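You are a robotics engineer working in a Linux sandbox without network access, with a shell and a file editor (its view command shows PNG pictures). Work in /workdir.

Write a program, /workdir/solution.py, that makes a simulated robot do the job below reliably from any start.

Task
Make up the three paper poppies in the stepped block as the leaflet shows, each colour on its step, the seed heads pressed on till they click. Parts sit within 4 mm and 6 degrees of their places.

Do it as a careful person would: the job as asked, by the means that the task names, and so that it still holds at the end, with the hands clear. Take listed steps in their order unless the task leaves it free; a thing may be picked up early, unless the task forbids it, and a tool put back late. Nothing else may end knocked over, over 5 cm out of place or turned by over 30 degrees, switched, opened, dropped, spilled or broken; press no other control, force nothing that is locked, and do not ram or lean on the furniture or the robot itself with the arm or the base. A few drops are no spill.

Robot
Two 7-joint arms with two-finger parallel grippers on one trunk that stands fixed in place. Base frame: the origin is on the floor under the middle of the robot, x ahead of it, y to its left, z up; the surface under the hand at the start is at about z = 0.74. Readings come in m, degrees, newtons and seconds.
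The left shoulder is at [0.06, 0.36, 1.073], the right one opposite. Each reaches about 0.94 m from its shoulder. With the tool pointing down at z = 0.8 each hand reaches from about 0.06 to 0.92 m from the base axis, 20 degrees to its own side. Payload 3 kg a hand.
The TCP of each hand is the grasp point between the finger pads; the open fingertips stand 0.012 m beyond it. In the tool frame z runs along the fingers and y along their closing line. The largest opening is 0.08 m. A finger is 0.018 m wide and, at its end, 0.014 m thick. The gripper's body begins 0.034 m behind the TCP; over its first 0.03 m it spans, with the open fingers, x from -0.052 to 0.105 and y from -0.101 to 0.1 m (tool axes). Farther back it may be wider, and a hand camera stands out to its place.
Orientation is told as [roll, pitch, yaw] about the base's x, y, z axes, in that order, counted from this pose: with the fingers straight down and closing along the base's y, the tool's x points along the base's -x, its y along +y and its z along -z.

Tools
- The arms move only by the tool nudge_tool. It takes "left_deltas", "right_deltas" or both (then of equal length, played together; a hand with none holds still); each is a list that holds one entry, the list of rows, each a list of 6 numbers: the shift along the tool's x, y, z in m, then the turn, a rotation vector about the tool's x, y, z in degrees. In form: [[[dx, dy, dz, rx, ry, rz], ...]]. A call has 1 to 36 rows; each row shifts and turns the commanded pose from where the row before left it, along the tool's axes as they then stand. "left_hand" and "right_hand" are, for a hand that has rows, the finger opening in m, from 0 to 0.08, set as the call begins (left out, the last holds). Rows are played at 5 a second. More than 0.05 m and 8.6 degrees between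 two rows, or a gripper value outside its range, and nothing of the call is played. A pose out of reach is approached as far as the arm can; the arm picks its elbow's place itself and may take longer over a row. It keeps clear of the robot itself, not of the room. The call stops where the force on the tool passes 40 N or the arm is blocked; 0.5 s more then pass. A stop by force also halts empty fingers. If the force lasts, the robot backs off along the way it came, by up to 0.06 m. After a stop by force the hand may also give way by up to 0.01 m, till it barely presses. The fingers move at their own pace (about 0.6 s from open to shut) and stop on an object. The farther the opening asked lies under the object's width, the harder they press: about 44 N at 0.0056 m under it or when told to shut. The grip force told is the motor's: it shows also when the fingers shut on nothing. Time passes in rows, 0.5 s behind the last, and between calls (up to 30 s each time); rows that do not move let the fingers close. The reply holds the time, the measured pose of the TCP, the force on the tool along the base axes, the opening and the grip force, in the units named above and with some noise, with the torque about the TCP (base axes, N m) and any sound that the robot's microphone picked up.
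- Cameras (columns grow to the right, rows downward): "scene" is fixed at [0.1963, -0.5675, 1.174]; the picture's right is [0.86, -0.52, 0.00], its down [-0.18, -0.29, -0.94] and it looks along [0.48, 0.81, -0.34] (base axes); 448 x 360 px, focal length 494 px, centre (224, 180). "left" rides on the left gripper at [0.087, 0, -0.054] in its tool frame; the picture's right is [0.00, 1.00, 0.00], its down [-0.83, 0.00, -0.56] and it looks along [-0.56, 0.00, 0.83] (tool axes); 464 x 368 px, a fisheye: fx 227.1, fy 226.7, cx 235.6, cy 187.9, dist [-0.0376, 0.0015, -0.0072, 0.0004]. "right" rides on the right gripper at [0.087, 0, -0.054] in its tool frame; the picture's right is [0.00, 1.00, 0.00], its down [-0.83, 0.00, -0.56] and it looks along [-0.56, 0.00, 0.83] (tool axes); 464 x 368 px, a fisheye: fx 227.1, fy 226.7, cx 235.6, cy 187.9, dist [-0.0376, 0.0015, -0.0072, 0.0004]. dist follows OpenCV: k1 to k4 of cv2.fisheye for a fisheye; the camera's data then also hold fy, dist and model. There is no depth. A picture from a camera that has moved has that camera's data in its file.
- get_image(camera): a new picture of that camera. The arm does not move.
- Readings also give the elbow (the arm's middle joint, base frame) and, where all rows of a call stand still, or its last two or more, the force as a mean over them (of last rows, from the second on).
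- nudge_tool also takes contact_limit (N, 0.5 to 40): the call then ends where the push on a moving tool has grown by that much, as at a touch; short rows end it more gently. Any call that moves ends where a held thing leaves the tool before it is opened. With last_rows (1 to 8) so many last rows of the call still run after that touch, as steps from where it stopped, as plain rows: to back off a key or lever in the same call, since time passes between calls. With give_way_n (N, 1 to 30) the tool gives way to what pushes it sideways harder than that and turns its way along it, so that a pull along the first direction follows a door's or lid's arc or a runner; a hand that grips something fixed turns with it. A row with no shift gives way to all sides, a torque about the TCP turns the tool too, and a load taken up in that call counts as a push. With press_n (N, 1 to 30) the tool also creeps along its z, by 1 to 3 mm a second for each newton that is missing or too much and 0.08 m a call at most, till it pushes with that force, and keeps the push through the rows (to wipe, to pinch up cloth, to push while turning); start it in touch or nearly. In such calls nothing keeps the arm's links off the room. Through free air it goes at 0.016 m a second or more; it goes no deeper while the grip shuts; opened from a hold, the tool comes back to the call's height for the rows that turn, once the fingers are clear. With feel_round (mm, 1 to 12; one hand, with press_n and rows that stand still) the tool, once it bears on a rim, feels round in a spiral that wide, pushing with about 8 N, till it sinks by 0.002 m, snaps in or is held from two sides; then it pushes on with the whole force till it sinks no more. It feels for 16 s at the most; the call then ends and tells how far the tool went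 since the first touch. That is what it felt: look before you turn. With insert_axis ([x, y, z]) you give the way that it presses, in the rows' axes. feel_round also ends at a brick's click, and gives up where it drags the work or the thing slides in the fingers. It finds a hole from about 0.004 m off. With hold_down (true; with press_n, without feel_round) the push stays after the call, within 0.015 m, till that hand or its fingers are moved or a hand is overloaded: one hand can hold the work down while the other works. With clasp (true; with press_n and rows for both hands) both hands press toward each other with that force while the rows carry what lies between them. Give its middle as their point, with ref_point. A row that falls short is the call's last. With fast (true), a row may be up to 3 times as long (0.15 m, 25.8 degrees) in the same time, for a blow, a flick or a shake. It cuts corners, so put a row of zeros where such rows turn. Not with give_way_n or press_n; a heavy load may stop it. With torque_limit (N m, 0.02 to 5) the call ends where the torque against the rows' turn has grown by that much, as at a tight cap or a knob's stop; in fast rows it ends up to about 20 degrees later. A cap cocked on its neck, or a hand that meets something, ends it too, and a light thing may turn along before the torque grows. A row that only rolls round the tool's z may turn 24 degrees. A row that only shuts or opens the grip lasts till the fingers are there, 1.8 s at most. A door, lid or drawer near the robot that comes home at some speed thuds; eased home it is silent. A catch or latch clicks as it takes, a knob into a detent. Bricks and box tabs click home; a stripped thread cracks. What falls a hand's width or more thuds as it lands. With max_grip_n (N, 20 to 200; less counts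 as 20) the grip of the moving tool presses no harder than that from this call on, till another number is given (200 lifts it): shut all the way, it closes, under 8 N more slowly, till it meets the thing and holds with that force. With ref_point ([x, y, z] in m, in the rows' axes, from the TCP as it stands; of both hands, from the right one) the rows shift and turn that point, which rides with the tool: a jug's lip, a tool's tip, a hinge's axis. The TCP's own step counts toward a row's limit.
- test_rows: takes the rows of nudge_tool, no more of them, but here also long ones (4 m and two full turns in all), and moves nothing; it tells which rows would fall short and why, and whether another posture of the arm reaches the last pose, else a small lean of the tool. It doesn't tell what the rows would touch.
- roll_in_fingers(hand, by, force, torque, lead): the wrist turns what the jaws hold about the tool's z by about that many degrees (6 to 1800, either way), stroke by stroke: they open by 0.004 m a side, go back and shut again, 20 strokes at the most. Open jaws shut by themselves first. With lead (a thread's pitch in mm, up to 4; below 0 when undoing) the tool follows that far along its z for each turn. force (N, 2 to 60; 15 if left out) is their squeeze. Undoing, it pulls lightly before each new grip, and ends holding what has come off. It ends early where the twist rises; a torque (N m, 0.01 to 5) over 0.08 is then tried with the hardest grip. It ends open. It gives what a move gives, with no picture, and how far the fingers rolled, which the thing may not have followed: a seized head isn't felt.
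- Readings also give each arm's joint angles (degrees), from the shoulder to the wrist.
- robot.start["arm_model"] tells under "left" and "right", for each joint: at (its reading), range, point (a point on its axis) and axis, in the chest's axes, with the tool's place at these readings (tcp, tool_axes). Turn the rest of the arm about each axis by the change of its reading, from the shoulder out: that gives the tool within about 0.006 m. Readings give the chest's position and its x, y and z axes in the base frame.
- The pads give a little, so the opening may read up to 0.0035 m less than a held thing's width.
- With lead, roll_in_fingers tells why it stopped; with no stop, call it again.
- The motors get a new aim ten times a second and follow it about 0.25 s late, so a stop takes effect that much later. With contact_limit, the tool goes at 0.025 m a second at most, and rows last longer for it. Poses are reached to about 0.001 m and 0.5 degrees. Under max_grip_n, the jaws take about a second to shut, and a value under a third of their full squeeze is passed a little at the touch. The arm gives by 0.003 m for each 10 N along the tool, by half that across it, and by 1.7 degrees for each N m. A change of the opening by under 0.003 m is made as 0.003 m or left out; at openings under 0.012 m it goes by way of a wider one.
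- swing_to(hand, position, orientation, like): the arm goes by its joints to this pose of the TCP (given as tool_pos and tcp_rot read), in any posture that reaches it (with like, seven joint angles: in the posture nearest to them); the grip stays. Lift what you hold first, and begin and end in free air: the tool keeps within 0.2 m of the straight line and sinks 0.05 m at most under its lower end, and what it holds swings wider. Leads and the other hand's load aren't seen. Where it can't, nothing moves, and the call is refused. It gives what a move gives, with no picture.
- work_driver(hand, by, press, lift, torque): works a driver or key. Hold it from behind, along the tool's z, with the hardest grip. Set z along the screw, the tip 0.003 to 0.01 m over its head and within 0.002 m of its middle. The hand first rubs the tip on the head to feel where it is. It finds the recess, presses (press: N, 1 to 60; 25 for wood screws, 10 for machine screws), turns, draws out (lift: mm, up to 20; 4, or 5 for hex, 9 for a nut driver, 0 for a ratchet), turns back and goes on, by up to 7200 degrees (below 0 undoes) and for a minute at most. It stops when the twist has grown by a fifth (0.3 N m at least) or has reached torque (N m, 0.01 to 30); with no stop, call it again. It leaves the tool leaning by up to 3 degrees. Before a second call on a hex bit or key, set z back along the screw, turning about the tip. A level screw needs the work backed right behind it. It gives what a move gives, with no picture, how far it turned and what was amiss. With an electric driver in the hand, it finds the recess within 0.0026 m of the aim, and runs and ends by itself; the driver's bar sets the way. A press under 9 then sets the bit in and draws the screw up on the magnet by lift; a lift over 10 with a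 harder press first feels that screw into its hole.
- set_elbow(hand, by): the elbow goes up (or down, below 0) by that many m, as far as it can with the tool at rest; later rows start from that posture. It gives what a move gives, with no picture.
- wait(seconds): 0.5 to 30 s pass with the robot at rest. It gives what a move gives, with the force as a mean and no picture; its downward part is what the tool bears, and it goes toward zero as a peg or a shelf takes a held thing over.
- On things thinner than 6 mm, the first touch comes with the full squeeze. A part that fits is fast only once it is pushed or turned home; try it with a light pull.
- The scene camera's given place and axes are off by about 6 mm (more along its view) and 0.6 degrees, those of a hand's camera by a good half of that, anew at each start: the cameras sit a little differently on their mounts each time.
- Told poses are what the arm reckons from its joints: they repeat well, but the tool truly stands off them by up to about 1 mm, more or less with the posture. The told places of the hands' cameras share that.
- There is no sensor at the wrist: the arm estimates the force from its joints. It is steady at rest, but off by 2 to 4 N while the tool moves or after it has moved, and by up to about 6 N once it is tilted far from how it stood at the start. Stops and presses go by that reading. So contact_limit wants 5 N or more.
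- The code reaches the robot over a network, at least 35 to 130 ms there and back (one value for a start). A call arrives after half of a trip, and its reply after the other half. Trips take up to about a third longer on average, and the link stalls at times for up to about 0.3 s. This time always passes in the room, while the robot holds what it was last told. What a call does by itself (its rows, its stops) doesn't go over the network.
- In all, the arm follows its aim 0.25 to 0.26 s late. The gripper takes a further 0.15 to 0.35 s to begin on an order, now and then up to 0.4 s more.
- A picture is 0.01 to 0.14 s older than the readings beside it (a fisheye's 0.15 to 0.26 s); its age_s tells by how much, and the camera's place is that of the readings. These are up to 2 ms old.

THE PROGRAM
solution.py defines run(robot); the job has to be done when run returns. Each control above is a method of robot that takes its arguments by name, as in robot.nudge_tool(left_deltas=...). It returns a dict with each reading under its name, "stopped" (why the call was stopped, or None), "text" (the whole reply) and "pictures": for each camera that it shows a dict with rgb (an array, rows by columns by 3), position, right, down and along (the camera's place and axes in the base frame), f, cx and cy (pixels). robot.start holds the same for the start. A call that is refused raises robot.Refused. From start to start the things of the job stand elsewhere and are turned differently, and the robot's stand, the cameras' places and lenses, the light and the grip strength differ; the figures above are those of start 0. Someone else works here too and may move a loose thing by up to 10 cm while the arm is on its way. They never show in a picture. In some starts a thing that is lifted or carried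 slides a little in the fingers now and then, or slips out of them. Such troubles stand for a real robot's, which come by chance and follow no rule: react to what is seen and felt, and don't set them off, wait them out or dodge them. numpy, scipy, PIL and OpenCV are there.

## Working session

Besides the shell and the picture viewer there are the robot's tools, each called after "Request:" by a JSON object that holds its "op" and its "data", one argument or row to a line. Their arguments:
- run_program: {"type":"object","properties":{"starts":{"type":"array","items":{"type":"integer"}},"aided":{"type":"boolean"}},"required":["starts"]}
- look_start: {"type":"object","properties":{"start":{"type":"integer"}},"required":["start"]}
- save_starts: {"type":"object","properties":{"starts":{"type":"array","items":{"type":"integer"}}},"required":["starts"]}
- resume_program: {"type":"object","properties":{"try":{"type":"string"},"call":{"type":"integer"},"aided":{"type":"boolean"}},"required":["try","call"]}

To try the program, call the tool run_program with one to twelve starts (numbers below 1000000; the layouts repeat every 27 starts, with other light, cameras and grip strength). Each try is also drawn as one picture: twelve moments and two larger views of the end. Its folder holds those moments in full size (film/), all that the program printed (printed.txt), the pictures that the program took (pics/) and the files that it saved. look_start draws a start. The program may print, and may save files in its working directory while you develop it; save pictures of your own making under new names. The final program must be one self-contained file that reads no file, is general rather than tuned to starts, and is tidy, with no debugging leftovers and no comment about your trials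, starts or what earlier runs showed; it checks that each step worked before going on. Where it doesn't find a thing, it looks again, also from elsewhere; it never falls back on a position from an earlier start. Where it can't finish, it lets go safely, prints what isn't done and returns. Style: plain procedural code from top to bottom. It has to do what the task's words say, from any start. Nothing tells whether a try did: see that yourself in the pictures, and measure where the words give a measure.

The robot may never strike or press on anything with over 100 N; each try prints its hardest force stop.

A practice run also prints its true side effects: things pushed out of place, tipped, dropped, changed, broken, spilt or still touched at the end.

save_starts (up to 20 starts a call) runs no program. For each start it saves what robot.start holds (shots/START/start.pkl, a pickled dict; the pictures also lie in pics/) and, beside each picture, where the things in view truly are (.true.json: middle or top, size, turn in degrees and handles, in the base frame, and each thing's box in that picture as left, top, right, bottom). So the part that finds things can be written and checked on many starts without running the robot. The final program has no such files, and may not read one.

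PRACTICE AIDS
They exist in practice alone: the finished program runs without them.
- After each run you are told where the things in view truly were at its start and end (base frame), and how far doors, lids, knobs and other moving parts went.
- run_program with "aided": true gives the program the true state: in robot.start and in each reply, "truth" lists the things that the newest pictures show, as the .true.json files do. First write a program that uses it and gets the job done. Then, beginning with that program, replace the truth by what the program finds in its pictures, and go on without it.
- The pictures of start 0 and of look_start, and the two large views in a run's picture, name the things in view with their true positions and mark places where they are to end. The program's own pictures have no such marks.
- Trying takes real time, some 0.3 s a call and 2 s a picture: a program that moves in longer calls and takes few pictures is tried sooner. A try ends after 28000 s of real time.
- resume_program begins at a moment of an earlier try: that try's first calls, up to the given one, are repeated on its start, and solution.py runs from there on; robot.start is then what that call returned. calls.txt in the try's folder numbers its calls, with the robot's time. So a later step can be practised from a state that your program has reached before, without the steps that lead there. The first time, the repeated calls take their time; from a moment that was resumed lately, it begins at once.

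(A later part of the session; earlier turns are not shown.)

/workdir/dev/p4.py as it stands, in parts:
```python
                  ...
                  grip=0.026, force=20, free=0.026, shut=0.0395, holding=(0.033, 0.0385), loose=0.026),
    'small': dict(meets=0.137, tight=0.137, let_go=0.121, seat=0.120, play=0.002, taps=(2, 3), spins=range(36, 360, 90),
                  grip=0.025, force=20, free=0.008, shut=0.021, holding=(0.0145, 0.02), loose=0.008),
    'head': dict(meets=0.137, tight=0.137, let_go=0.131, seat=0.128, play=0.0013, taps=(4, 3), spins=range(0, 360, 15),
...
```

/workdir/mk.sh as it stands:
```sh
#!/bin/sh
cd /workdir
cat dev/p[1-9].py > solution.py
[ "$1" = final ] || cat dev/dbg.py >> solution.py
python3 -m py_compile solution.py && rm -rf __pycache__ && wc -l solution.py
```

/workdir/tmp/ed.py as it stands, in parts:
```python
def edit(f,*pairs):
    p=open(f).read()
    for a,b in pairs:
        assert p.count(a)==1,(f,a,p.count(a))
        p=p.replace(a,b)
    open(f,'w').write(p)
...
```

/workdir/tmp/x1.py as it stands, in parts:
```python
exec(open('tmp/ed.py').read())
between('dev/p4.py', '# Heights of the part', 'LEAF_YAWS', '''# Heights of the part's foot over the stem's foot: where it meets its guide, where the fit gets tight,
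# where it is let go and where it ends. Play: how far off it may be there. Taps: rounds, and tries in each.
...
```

```bash
cd /workdir && cat dev/p2.py; cat dev/dbg.py; cat tmp/ed.py tmp/res.py
```

```text
# ---------------------------------------------------------------- pictures

def project(view, points):
    """Pixels of world points in a fisheye view."""
    x, y, z = np.moveaxis((points - view['pose'][:3, 3]) @ view['pose'][:3, :3], -1, 0)
    r = np.hypot(x, y) + 1e-9
    t = np.minimum(np.arctan2(r, z), 1.4)
    scale = t * np.polyval([*view['dist'][::-1], 1], t * t) / r
    return np.stack([view['cx'] + view['f'] * x * scale, view['cy'] + view['fy'] * y * scale], -1)


def sample(image, pixels, nearest=False):
    pixels = pixels.astype(np.float32)
    return cv2.remap(image, pixels[..., 0], pixels[..., 1], cv2.INTER_NEAREST if nearest else cv2.INTER_LINEAR)


def chroma(rgb):
    r, g, b = np.moveaxis(rgb / rgb.sum(-1, keepdims=True), -1, 0)
    return (r - g) / 2 ** 0.5, (r + g - 2 * b) / 6 ** 0.5


def colour_masks(rgb):
    """Masks by colour, of a picture that is scaled to make the table white."""
    x, y = chroma(rgb + 0.01)
    strength, hue = np.hypot(x, y), np.degrees(np.arctan2(y, x))
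    light = rgb.mean(-1)
    masks = {
        'green': (strength > 0.075) & ((hue > 135) | (hue < -165)),
        'orange': (strength > 0.17) & (hue > 40) & (hue < 71),
        'yellow': (strength > 0.11) & (hue >= 71) & (hue < 105),
        'pink': (strength > 0.11) & (hue > -40) & (hue < 10),
        'pale': (x < -0.027) & (x > -0.1) & (abs(y) < 0.045),
        'table': (abs(x) < 0.03) & (abs(y) < 0.045) & (light > 0.5),
    }
    around = [cv2.morphologyEx(light, cv2.MORPH_CLOSE, np.ones((n, n), np.uint8)) for n in (21, 51)]
    masks['hole'] = light < 0.75 * around[0]
    masks['dark'] = (light < 0.6 * around[1]) & (strength < 0.2) & ~masks['green'] & ((y < -0.03) | (light < 0.3))
    masks['grey'] = (y < -0.045) & (abs(x + 0.02) < 0.05) & ~masks['dark']
    masks['table'] = cv2.erode((masks['table'] & ~masks['hole']).astype(np.uint8), np.ones((5, 5), np.uint8))
    return {name: mask.astype(np.uint8) for name, mask in masks.items()}


def make_view(picture, pose, wood):
    """A picture made ready for fitting; pose is the camera's, wood the table's colour in that camera."""
    view = {key: picture[key] for key in ('f', 'fy', 'cx', 'cy', 'dist')}
    view['pose'] = pose
    rgb = cv2.GaussianBlur(picture['rgb'].astype(np.float32), (0, 0), 0.8)
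    rows, columns = np.indices(rgb.shape[:2])
    view['open'] = ((np.hypot(columns - view['cx'], rows - view['cy']) < view['f'] * 0.97)
                    & (rows > 1) & (rows < rgb.shape[0] - 2)).astype(np.uint8)
    on_table = (np.hypot(*chroma(rgb / wood + 0.01)) < 0.04) & (view['open'] > 0)
    view['rgb'] = rgb / np.median(rgb[on_table], 0) if on_table.sum() > 5000 else rgb / wood
    view.update(colour_masks(view['rgb']))
    return view


def hide(view, pieces, pose):
    """The view without what these convex pieces cover."""
    mask = view['open'].copy()
    for piece in pieces:
        hull = cv2.convexHull(project(view, carry(pose, piece)).round().astype(np.int32))
        cv2.fillConvexPoly(mask, hull, 0)
        cv2.polylines(mask, [hull], True, 0, 5)
    return {**view, 'open': mask}


def hide_things(view, things):
    for thing in things:
        view = hide(view, [points for points, _ in SHAPES[thing['kind']]], thing['pose'])
    return view


def outline(shape, pose, view):
    """Points on a thing's outline as the camera sees it, their outward normals and their colours."""
    eye = view['pose'][:3, 3]
    pieces = [(carry(pose, points), colour) for points, colour in shape]
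    axis = unit(np.vstack([points for points, _ in pieces]).mean(0) - eye)
    across = unit(np.cross(axis, view['pose'][:3, 1]))
    basis = np.array([across, np.cross(axis, across)]).T

    def flat(points):
        return view['f'] * ((points - eye) @ basis) / np.maximum((points - eye) @ axis, 0.01)[:, None]

    hulls = []
    for points, _ in pieces:
        ring = points[cv2.convexHull(flat(points).astype(np.float32), returnPoints=False)[:, 0]]
        hulls.append((ring, unit(np.cross(np.roll(ring, -1, 0) - ring, ring - eye))))
    found = []
    for k, (ring, normals) in enumerate(hulls):
        ring = np.vstack([ring, ring[:1]])
        run = np.r_[0, np.cumsum(np.linalg.norm(np.diff(flat(ring), axis=0), axis=1))]
        at = np.linspace(0, run[-1], int(np.clip(run[-1] / 2, 12, 200)), endpoint=False)
        points = np.stack([np.interp(at, run, ring[:, i]) for i in range(3)], 1)
        free = np.full(len(at), pieces[k][1] is not None)
        for j, (_, sides) in enumerate(hulls):
            if j != k and 'hole' not in (pieces[j][1], pieces[k][1]):
                free &= (unit(points - eye) @ sides.T).max(1) > (1e-4 if j < k else -1e-4)
        found.append((points[free], normals[np.searchsorted(run, at[free], 'right') - 1],
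                      np.full(free.sum(), pieces[k][1], object)))
    return [np.concatenate(column) for column in zip(*found)]


def edges(shape, pose, view, reach):
    """How many pixels outward the picture's edge lies from each visible outline point (nan: none in reach)."""
    points, normals, colours = outline(shape, pose, view)
    seen = sample(view['open'], project(view, points[None]), True)[0] > 0 if len(points) else []
    points, normals, colours = points[seen], normals[seen], colours[seen]
    pixel = np.linalg.norm(points - view['pose'][:3, 3], axis=1) / view['f']
    if not len(points):
        return points, normals, pixel, np.zeros(0)
    steps = np.arange(-reach - 2.25, reach + 2.5, 0.5)
    lines = project(view, points[:, None] + (normals * pixel[:, None])[:, None] * steps[:, None])
    inside = np.zeros(lines.shape[:2], bool)
    for colour in set(colours):
        inside[colours == colour] = sample(view[colour], lines[colours == colour], True)
    middles = steps[:-1] + 0.25
    leaves = inside[:, :-1] & ~inside[:, 1:] & (abs(middles) <= reach) & (sample(view['open'], lines, True)[:, 1:] > 0)
    offset = middles[np.where(leaves, abs(middles), 99).argmin(1)]
    sharpness = (np.diff(sample(view['rgb'], lines), axis=1) ** 2).sum(-1) ** 2 + 1e-12
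    for _ in range(3):
        weight = sharpness * np.exp(-0.5 * ((middles - offset[:, None]) / 1.3) ** 2)
        offset = weight @ middles / weight.sum(1)
    return points, normals / pixel[:, None], pixel, np.where(leaves.any(1), offset, np.nan)


def fit(shape, guess, views, shift, twist, about=None, reach=8):
    """Moves a guessed pose till the thing's outline lies on the pictures' edges.

    shift (mm) and twist (degrees) tell how unsure the guess is, along the axes and round the origin of `about`.
    Returns the pose and the share of the visible outline that matches.
    """
    if not views:
        return guess, 0
    about = frame(guess[:3, 3]) if about is None else about
    doubt = np.r_[np.ones(3) * shift * MM, np.radians(np.ones(3) * twist)] + 1e-7
    change, pose = np.zeros(6), guess
    for span in (reach, reach, reach, reach / 2, reach / 2, 3, 3, 2.5, 2.5):
        points, normals, _, offset = map(np.concatenate, zip(*(edges(shape, pose, view, max(span, 2.5))
                                                               for view in views)))
        good = np.isfinite(offset)
        slope = np.hstack([normals @ about[:3, :3],
                           np.cross(points - about[:3, 3], normals) @ about[:3, :3]])[good] * doubt
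        step = np.zeros(6)
        for _ in range(3):
            weight = 1 / (1 + ((offset[good] - slope @ step) / max(span / 3, 0.8)) ** 2) ** 2
            step = np.linalg.solve((slope.T * weight) @ slope + np.eye(6), (slope.T * weight) @ offset[good] - change)
        change += step
        motion = change * doubt
        pose = about @ frame(motion[:3], Rotation.from_rotvec(motion[3:]).as_matrix()) @ np.linalg.inv(about) @ guess
    return pose, (abs(offset[good]) < 1.5).sum() / max(len(offset), 15)


def best_fit(shape, guesses, views, shift, twist, **options):
    return max((fit(shape, guess, views, shift, twist, **options) for guess in guesses), key=lambda found: found[1])


def camera_mount(pictures, wood):
    """Where a hand's camera truly sits on the tool, from where the open finger pads show."""
    views = [make_view(picture, CAMERA, wood) for picture in pictures]
    about = frame(CAMERA[:3, 3])
    guesses = [frame(CAMERA[:3, :3] @ [x, y, 0]) for x in (-0.004, 0.004) for y in (-0.004, 0.004)]
    pads, _ = best_fit(pad_shape(0.08), guesses, views[:2], 4, 0.1, about=about, reach=16)
    pads, match = fit(pad_shape(0.08), pads, views, 4, 0.1, about=about, reach=4)
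    return np.linalg.inv(pads) @ CAMERA, match


# ---------------------------------------------------------------- finding things

CELL = 0.003
GRID = np.stack(np.meshgrid(np.arange(0.2, 1.1, CELL), np.arange(-0.5, 0.9, CELL), indexing='ij'), -1)


def from_above(views, colour, height):
    """For each cell of a level plane: the share of the views, nearer ones first, that show the colour there."""
    points = np.dstack([GRID, np.full(GRID.shape[:2], TABLE + height)])
    total, weights = 0, 1e-6
    for view in views:
        pixels = project(view, points)
        weight = sample(view['open'], pixels, True) / ((points - view['pose'][:3, 3]) ** 2).sum(-1) ** 2
        total, weights = total + weight * sample(view[colour], pixels, True), weights + weight
    return total / weights


def patches(mask, least, most):
    """Middle and long direction of each patch of the grid whose area in square cm lies in this range."""
    count, labels, stats, _ = cv2.connectedComponentsWithStats(mask.astype(np.uint8))
    for k in range(1, count):
        if least <= stats[k, cv2.CC_STAT_AREA] * (100 * CELL) ** 2 <= most:
            cells = GRID[labels == k]
            yield cells.mean(0), heading(np.linalg.svd(cells - cells.mean(0), full_matrices=False)[2][0])


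def nearest_views(views, pose, count=3):
    showing = [view for view in views if sample(view['open'], project(view, pose[None, None, :3, 3]), True).any()]
    return sorted(showing, key=lambda view: np.linalg.norm(view['pose'][:3, 3] - pose[:3, 3]))[:count]


def middle(kind, pose):
    return carry(pose, [0, 0, 0.0155 if kind == 'head' else 0])


def fit_resting(kind, guess, views, reach=8):
    """Fits a thing that rests on the table, or a stem in the rack: it can only be shifted along it and turned."""
    if kind == 'stem':
        return fit(SHAPES[kind], guess, views, np.array([4, 4, 0.5]), np.array([0.5, 0.5, 0]), reach=reach)
    shape = PALE_END if kind == 'head' and guess[2, 2] > 0.9 else SHAPES[kind]
    return fit(shape, guess, views, np.array([6, 6, 0.3]), np.array([0, 0, 25]),
               about=frame(middle(kind, guess)), reach=reach)


def resting_guesses(kind, place, direction):
    if kind == 'stem':
        return [frame([*place, TABLE + 0.006])]
    if kind == 'head':
        lying = [frame([*place, TABLE + 0.009], turn('yz', [90, direction + yaw])) for yaw in range(0, 360, 60)]
        standing = [frame([*place, TABLE + 0.0155], turn('y', tilt)) for tilt in (0, 180)]
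        return [pose @ frame([0, 0, -0.0155]) for pose in lying + standing]
    yaws = {'block': (0, 180), 'collar': (0,)}.get(kind, (0, 24, 48))
    return [frame([*place, TABLE], turn('z', direction + yaw)) for yaw in yaws]


def detect(kind, views, known=()):
    """All things of a kind that these views show at rest, as (pose, match), the best match first.

    They are looked for where their colour shows, and at the known poses.
    """
    colour, heights, least, most = {
        'block': ('grey', [0.03], 120, 420), 'stem': ('green', np.arange(0.035, 0.116, 0.016), 0.05, 6),
        'collar': ('green', [0.012], 3, 40), 'head': ('pale', [0.012], 0.5, 9),
        'large': (kind[6:], [0.02], 25, 110), 'small': (kind[6:], [0.018], 8, 45)}[kind.split()[0]]
    share = np.mean([from_above(views, colour, height) for height in heights], 0)
    shown = (share > 0.5) & (GRID[..., 0] > 0.3)
    if kind == 'stem':
        share = cv2.GaussianBlur(share, (0, 0), 1)
        shown &= share == cv2.dilate(share, np.ones((9, 9), np.uint8))
    found = []
    for guesses in [[pose] for pose in known] + [resting_guesses(kind, *patch) for patch in patches(shown, least, most)]:
        near = nearest_views(views, shifted(guesses[0], UP * np.mean(heights)))
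        best = max((fit_resting(kind, guess, near, 6) for guess in guesses), key=lambda tried: tried[1])
        found.append(fit_resting(kind, best[0], near, 6))
    return sorted(found, key=lambda thing: -thing[1])




# ================================================================ DEV ONLY
import pickle, time, sys
np.set_printoptions(precision=1, suppress=True, linewidth=200)
LOG = open('log.txt', 'w'); DBG = {'n': 0, 'truth': None, 'calls': 0}
def log(*a):
    print(*a, file=LOG); LOG.flush()
def wrap(name, before=None, after=None):
    f = globals()[name]
    def g(*a, **k):
        if before: before(*a, **k)
        r = f(*a, **k)
        if after: after(r, *a, **k)
        return r
    globals()[name] = g
def tkind(t):
    n = t['name']
    return n.replace(' petal cup', '') if 'cup' in n else n.split()[-1]
def snapshot(job, hand):
    r = job['robot'].get_image(camera=hand); p = r['pictures'][hand]
    DBG['n'] += 1; DBG['truth'] = r.get('truth')
    st = {k: v for k, v in job['reply'].items() if k not in ('pictures', 'truth')}
    keep = {k: v for k, v in job.items() if k in ('mount', 'wood', 'held', 'built', 'block', 'loose', 'fixtures', 'builder')}
    pickle.dump({'pic': p, 'truth': r.get('truth'), 'state': st, 'hand': hand, 'job': keep, 'why': [f.name for f in __import__('traceback').extract_stack()][-5:]}, open('p%03d.pkl' % DBG['n'], 'wb'))
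    log('  pic', DBG['n'], hand)
    return p
def vs(kind, pose):
    if not DBG['truth']: return ''
    c = carry(pose, UP * {'stem': .0685, 'collar': .011, 'head': .0155, 'large': .0145, 'small': .0135}.get(kind.split()[0], .027))
    ts = [t for t in DBG['truth'] if tkind(t) == kind]
    if not ts: return 'no truth'
    t = min(ts, key=lambda t: np.linalg.norm(c - t['centre']))
    ax = pose[:3, 2] if kind == 'head' else pose[:3, 0]
    return f"est-true {(c - t['centre']) * 1000} tilt {angle(pose[:3, 2], UP):.1f}/{t['tilt']} yaw {heading(ax):.0f}/{t['yaw']}"
def a_play(r, job, hand, rows, opening=None, **o):
    DBG['calls'] += 1
    rp = job['reply']
    ex = [l for l in rp['text'].split('\n') if not l.startswith(('left_', 'right_', 'chest', 'time_s', 'pictures', 'left joints', 'right joints', 'stopped in'))]
    log(f"    t={rp['time_s']:.0f} {hand[0]} n={len(rows)} {[f.name for f in __import__('traceback').extract_stack() if f.name not in ('g','head_for','a_play')][-1]}", np.array(rp[hand + '_tool_pos']) * 1000, rp[hand + '_tcp_rot'], 'F', rp[hand + '_contact_force'], 'op', rp[hand + '_opening'], (r or '')[:110], ex or '')
wrap('play', after=a_play)
def a_fit(r, *a, **k): DBG['match'] = r[1]
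wrap('fit', after=a_fit); wrap('best_fit', after=a_fit); wrap('fit_resting', after=a_fit)
def a_rest(r, *a, **k): DBG['best'] = max(DBG.get('best', 0), r[1])
wrap('fit_resting', after=a_rest)
wrap('close_look', lambda *a: DBG.update(best=0), after=lambda r, part, views: log(f"  close {part['kind']} v{len(views)} m{max(DBG['match'], DBG['best']):.2f} moved {(r[:3, 3] - part['pose'][:3, 3]) * 1000}", vs(part['kind'], r)))
def b_hold(job, views, *a): DBG['h0'] = squared(job['held']['kind'], job['held']['pose'])
def a_hold(r, job, views, *a):
    h = job['held']; d = h['pose'][:3, 3] - DBG['h0'][:3, 3]
    log(f"  hold {h['kind']} m{DBG['match']:.2f} at {h['pose'][:3, 3] * 1000} change {d * 1000} {angle(h['pose'][:3, 2], DBG['h0'][:3, 2]):.1f}deg", vs(h['kind'], tool(job, h['hand']) @ h['pose']))
wrap('measure_hold', b_hold, a_hold)
wrap('find_mouth', after=lambda r, job, step, views: log(f"  mouth m{DBG['match']:.2f} {r * 1000} off nominal {(r - seat_of(job, job['held']['kind'], step, 'meets')[:3, 3]) * 1000}"))
wrap('check_seated', after=lambda r, job, kind, step: log(f"  seated m{DBG['match']:.2f}", kind, vs(kind, seat_of(job, kind, step))))
def b_slip(job, mouth, offsets): DBG['taps'] = 0
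def a_steer(r, job, point): DBG['taps'] = DBG.get('taps', 0) + 1; DBG['off'] = (foot(job) - point) * 1000
wrap('steer', after=a_steer)
wrap('slip_on', b_slip, lambda r, job, mouth, offsets: log('  probe', job['held']['kind'].split()[0], r, 'taps', DBG['taps'], 'off', offsets[min(DBG['taps'], len(offsets)) - 1][:2] * 1000, 'err', DBG['off'], 'z %.1f' % ((foot(job)[2] - mouth[2]) * 1000)))
wrap('take_up', lambda job, part, rated, b: log(f"TAKE {part['kind']} at {part['pose'][:3, 3] * 1000} build={b}", [(round(float(r), 1), h[0], round(heading(p[:3, 1]) - 90), round(angle(p[:3, 2], -UP))) for r, h, p in rated[:3]]))
wrap('put_on', lambda job, step: log('PUT', job['held']['kind'], step, 'call', DBG['calls']))
wrap('set_down', lambda job: log('DOWN', job['held']['kind']))
wrap('hand_over', lambda job: log('OVER'))
wrap('feel_to', after=lambda r, job, hand, goal: log(f'  feel short {(tool(job, hand)[:3, 3] - goal[:3, 3]) * 1000}'))
wrap('survey', lambda job: log('SURVEY'), lambda r, job: log('SURVEYED', len(job['loose']), 'of', len(still_needed(job)), [np.round((job['mount'][h] - CAMERA)[:3, 3] * 1000, 1) for h in SIDE]))
_init = Trouble.__init__
Trouble.__init__ = lambda self, m: (log('TROUBLE', m, 'match', DBG.get('match')), _init(self, m))[1]
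wrap('run', after=lambda r, robot: print('cpu', round(time.process_time()), 'pics', DBG['n'], 'calls', DBG['calls']))


wrap('press_home', after=lambda r, job, *a: log('  pressed', r, job['heard']))
def resumed(robot):
    job = {'robot': robot, 'reply': robot.start, 'heard': [], 'unknown': [], 'tried': [], 'moves': Counter(), 'undone': [], 'surveyed': True,
           'bare': np.ones(GRID.shape[:2], bool)}
    job.update(pickle.loads(JOB))
    job['unknown'] = [np.zeros(GRID.shape[:2], np.float32)] * 4
    job['aim'] = {hand: tool(job, hand) for hand in SIDE}
    return job
def tr(kinds, near=None):
    return [(tkind(t), tuple(int(round(c * 1000)) for c in t['centre']), int(t['yaw']), t['tilt']) for t in DBG['truth']
            if tkind(t).startswith(kinds) and (near is None or np.linalg.norm(t['centre'][:2] - near[:2]) < .05)]
def edit(f,*pairs):
    p=open(f).read()
    for a,b in pairs:
        assert p.count(a)==1,(f,a,p.count(a))
        p=p.replace(a,b)
    open(f,'w').write(p)
def between(f,a,b,new):
    p=open(f).read();i=p.index(a);j=p.index(b,i) if b else len(p)
    open(f,'w').write(p[:i]+new+p[j:])
"""summary of a run: python3 res.py RUN"""
import sys,glob,re,os,pickle
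import numpy as np
run=int(sys.argv[1])
for d in sorted(glob.glob(f'/workdir/runs/{run:03d}_start*'),key=lambda d:int(d.split('start')[1])):
    L=open(d+'/log.txt').read().splitlines() if os.path.exists(d+'/log.txt') else []
    print('==',os.path.basename(d),'|',' / '.join(open(d+'/printed.txt').read().splitlines())[:600], '| moves',sum(l.startswith('DOWN') for l in L), 'retries',sum(1 for l in L if l.startswith('  feel short') and float(re.findall(r'-?[\d.]+',l)[2])>3))
    n=0
    for l in L:
        m=re.match(r'  pic (\d+)',l)
        if m:n=int(m.group(1))
        if 'thud' in l or 'crack' in l or ('left the' in l) or 'slipp' in l: print('   p%d'%n,l.strip()[:230])
        if l.startswith('TROUBLE'): print('   p%d'%n,l[:120])
        if l.startswith('  hold'):
            m=re.search(r'm([\d.]+) at \[(.*?)\] change \[(.*?)\] ([\d.]+)deg',l)
            if np.linalg.norm(np.fromstring(m.group(3),sep=' '))>2.3 or float(m.group(4))>2.5 or float(m.group(1))<.42: print('   p%d'%n,l[:150])
```

```bash
cd /workdir && python3 - <<'E'
exec(open('tmp/ed.py').read())
edit('dev/p4.py',
("'small': dict(meets=0.137, tight=0.137, let_go=0.121,","'small': dict(meets=0.137, tight=0.137, let_go=0.1205,"),
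("grip=0.025, force=20, free=0.008, shut=0.021, holding=(0.0145, 0.02), loose=0.008)","grip=0.025, force=20, free=0.005, shut=0.020, holding=(0.0135, 0.019), loose=0.005)"))
E
./mk.sh; cat tmp/jolt.py tmp/yaw.py
```

```text
1361 solution.py
"""jolt.py RUN..: turns of seated collars/stems and final errors"""
from off import *
import sys
for run in sys.argv[1:]:
  for dd in sorted(glob.glob(f'/workdir/runs/{int(run):03d}_start*'),key=lambda d:int(d.split('start')[1])):
    last={};out=[];fin={};B=None
    for n,f in enumerate(sorted(glob.glob(dd+'/p*.pkl')),1):
        d=ld(f);job=d['job']
        if 'block' not in job or not d['truth']: continue
        for t in d['truth']:
            if kind(t)=='block': B=t
        for t in d['truth']:
            k=kind(t).split()[0]
            for s in range(3):
                H=carry(job['block'],HOLES[s])
                if np.linalg.norm(t['centre'][:2]-H[:2])<.006 and any(b.startswith(k) for b in job['built'][s]):
                    fin[k,s]=t
                    if (k,s) in last and k in('collar','stem'):
                        dy=(t['yaw']-last[k,s]+180)%360-180
                        if abs(dy)>=(2 if k=='collar' else 12): out.append(f"p{n} {k}{s} {dy:+.0f} ({d['why'][-3]} {len(job['built'][s])})")
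                    last[k,s]=t['yaw']
    e=[round((fin['collar',s]['yaw']-B['yaw']-LEAF_YAWS[s]+90)%180-90) for s in range(3) if ('collar',s) in fin]
    print(dd.split('/')[-1],'leaf err',e,'; '.join(out))
import sys,glob,re,os
import numpy as np
R={}
for d in sum((sorted(glob.glob(f'/workdir/runs/{int(r):03d}_start*')) for r in sys.argv[1:]),[]):
    for l in open(d+'/log.txt'):
        m=re.match(r'  (close|hold|seated m[\d.]+) (large|small) \w+ (v\d)?.*yaw (-?\d+)/(-?[\d.]+)',l)
        if m:
            per=72 if m.group(2)=='large' else 90
            R.setdefault((m.group(2),m.group(1)[:5],m.group(3)),[]).append(round((float(m.group(4))-float(m.group(5))+per/2)%per-per/2))
for k,v in sorted(R.items(),key=str): print(k,len(v),'med',np.median(v),'pct',np.percentile(v,[0,10,25,75,90,100]))
```

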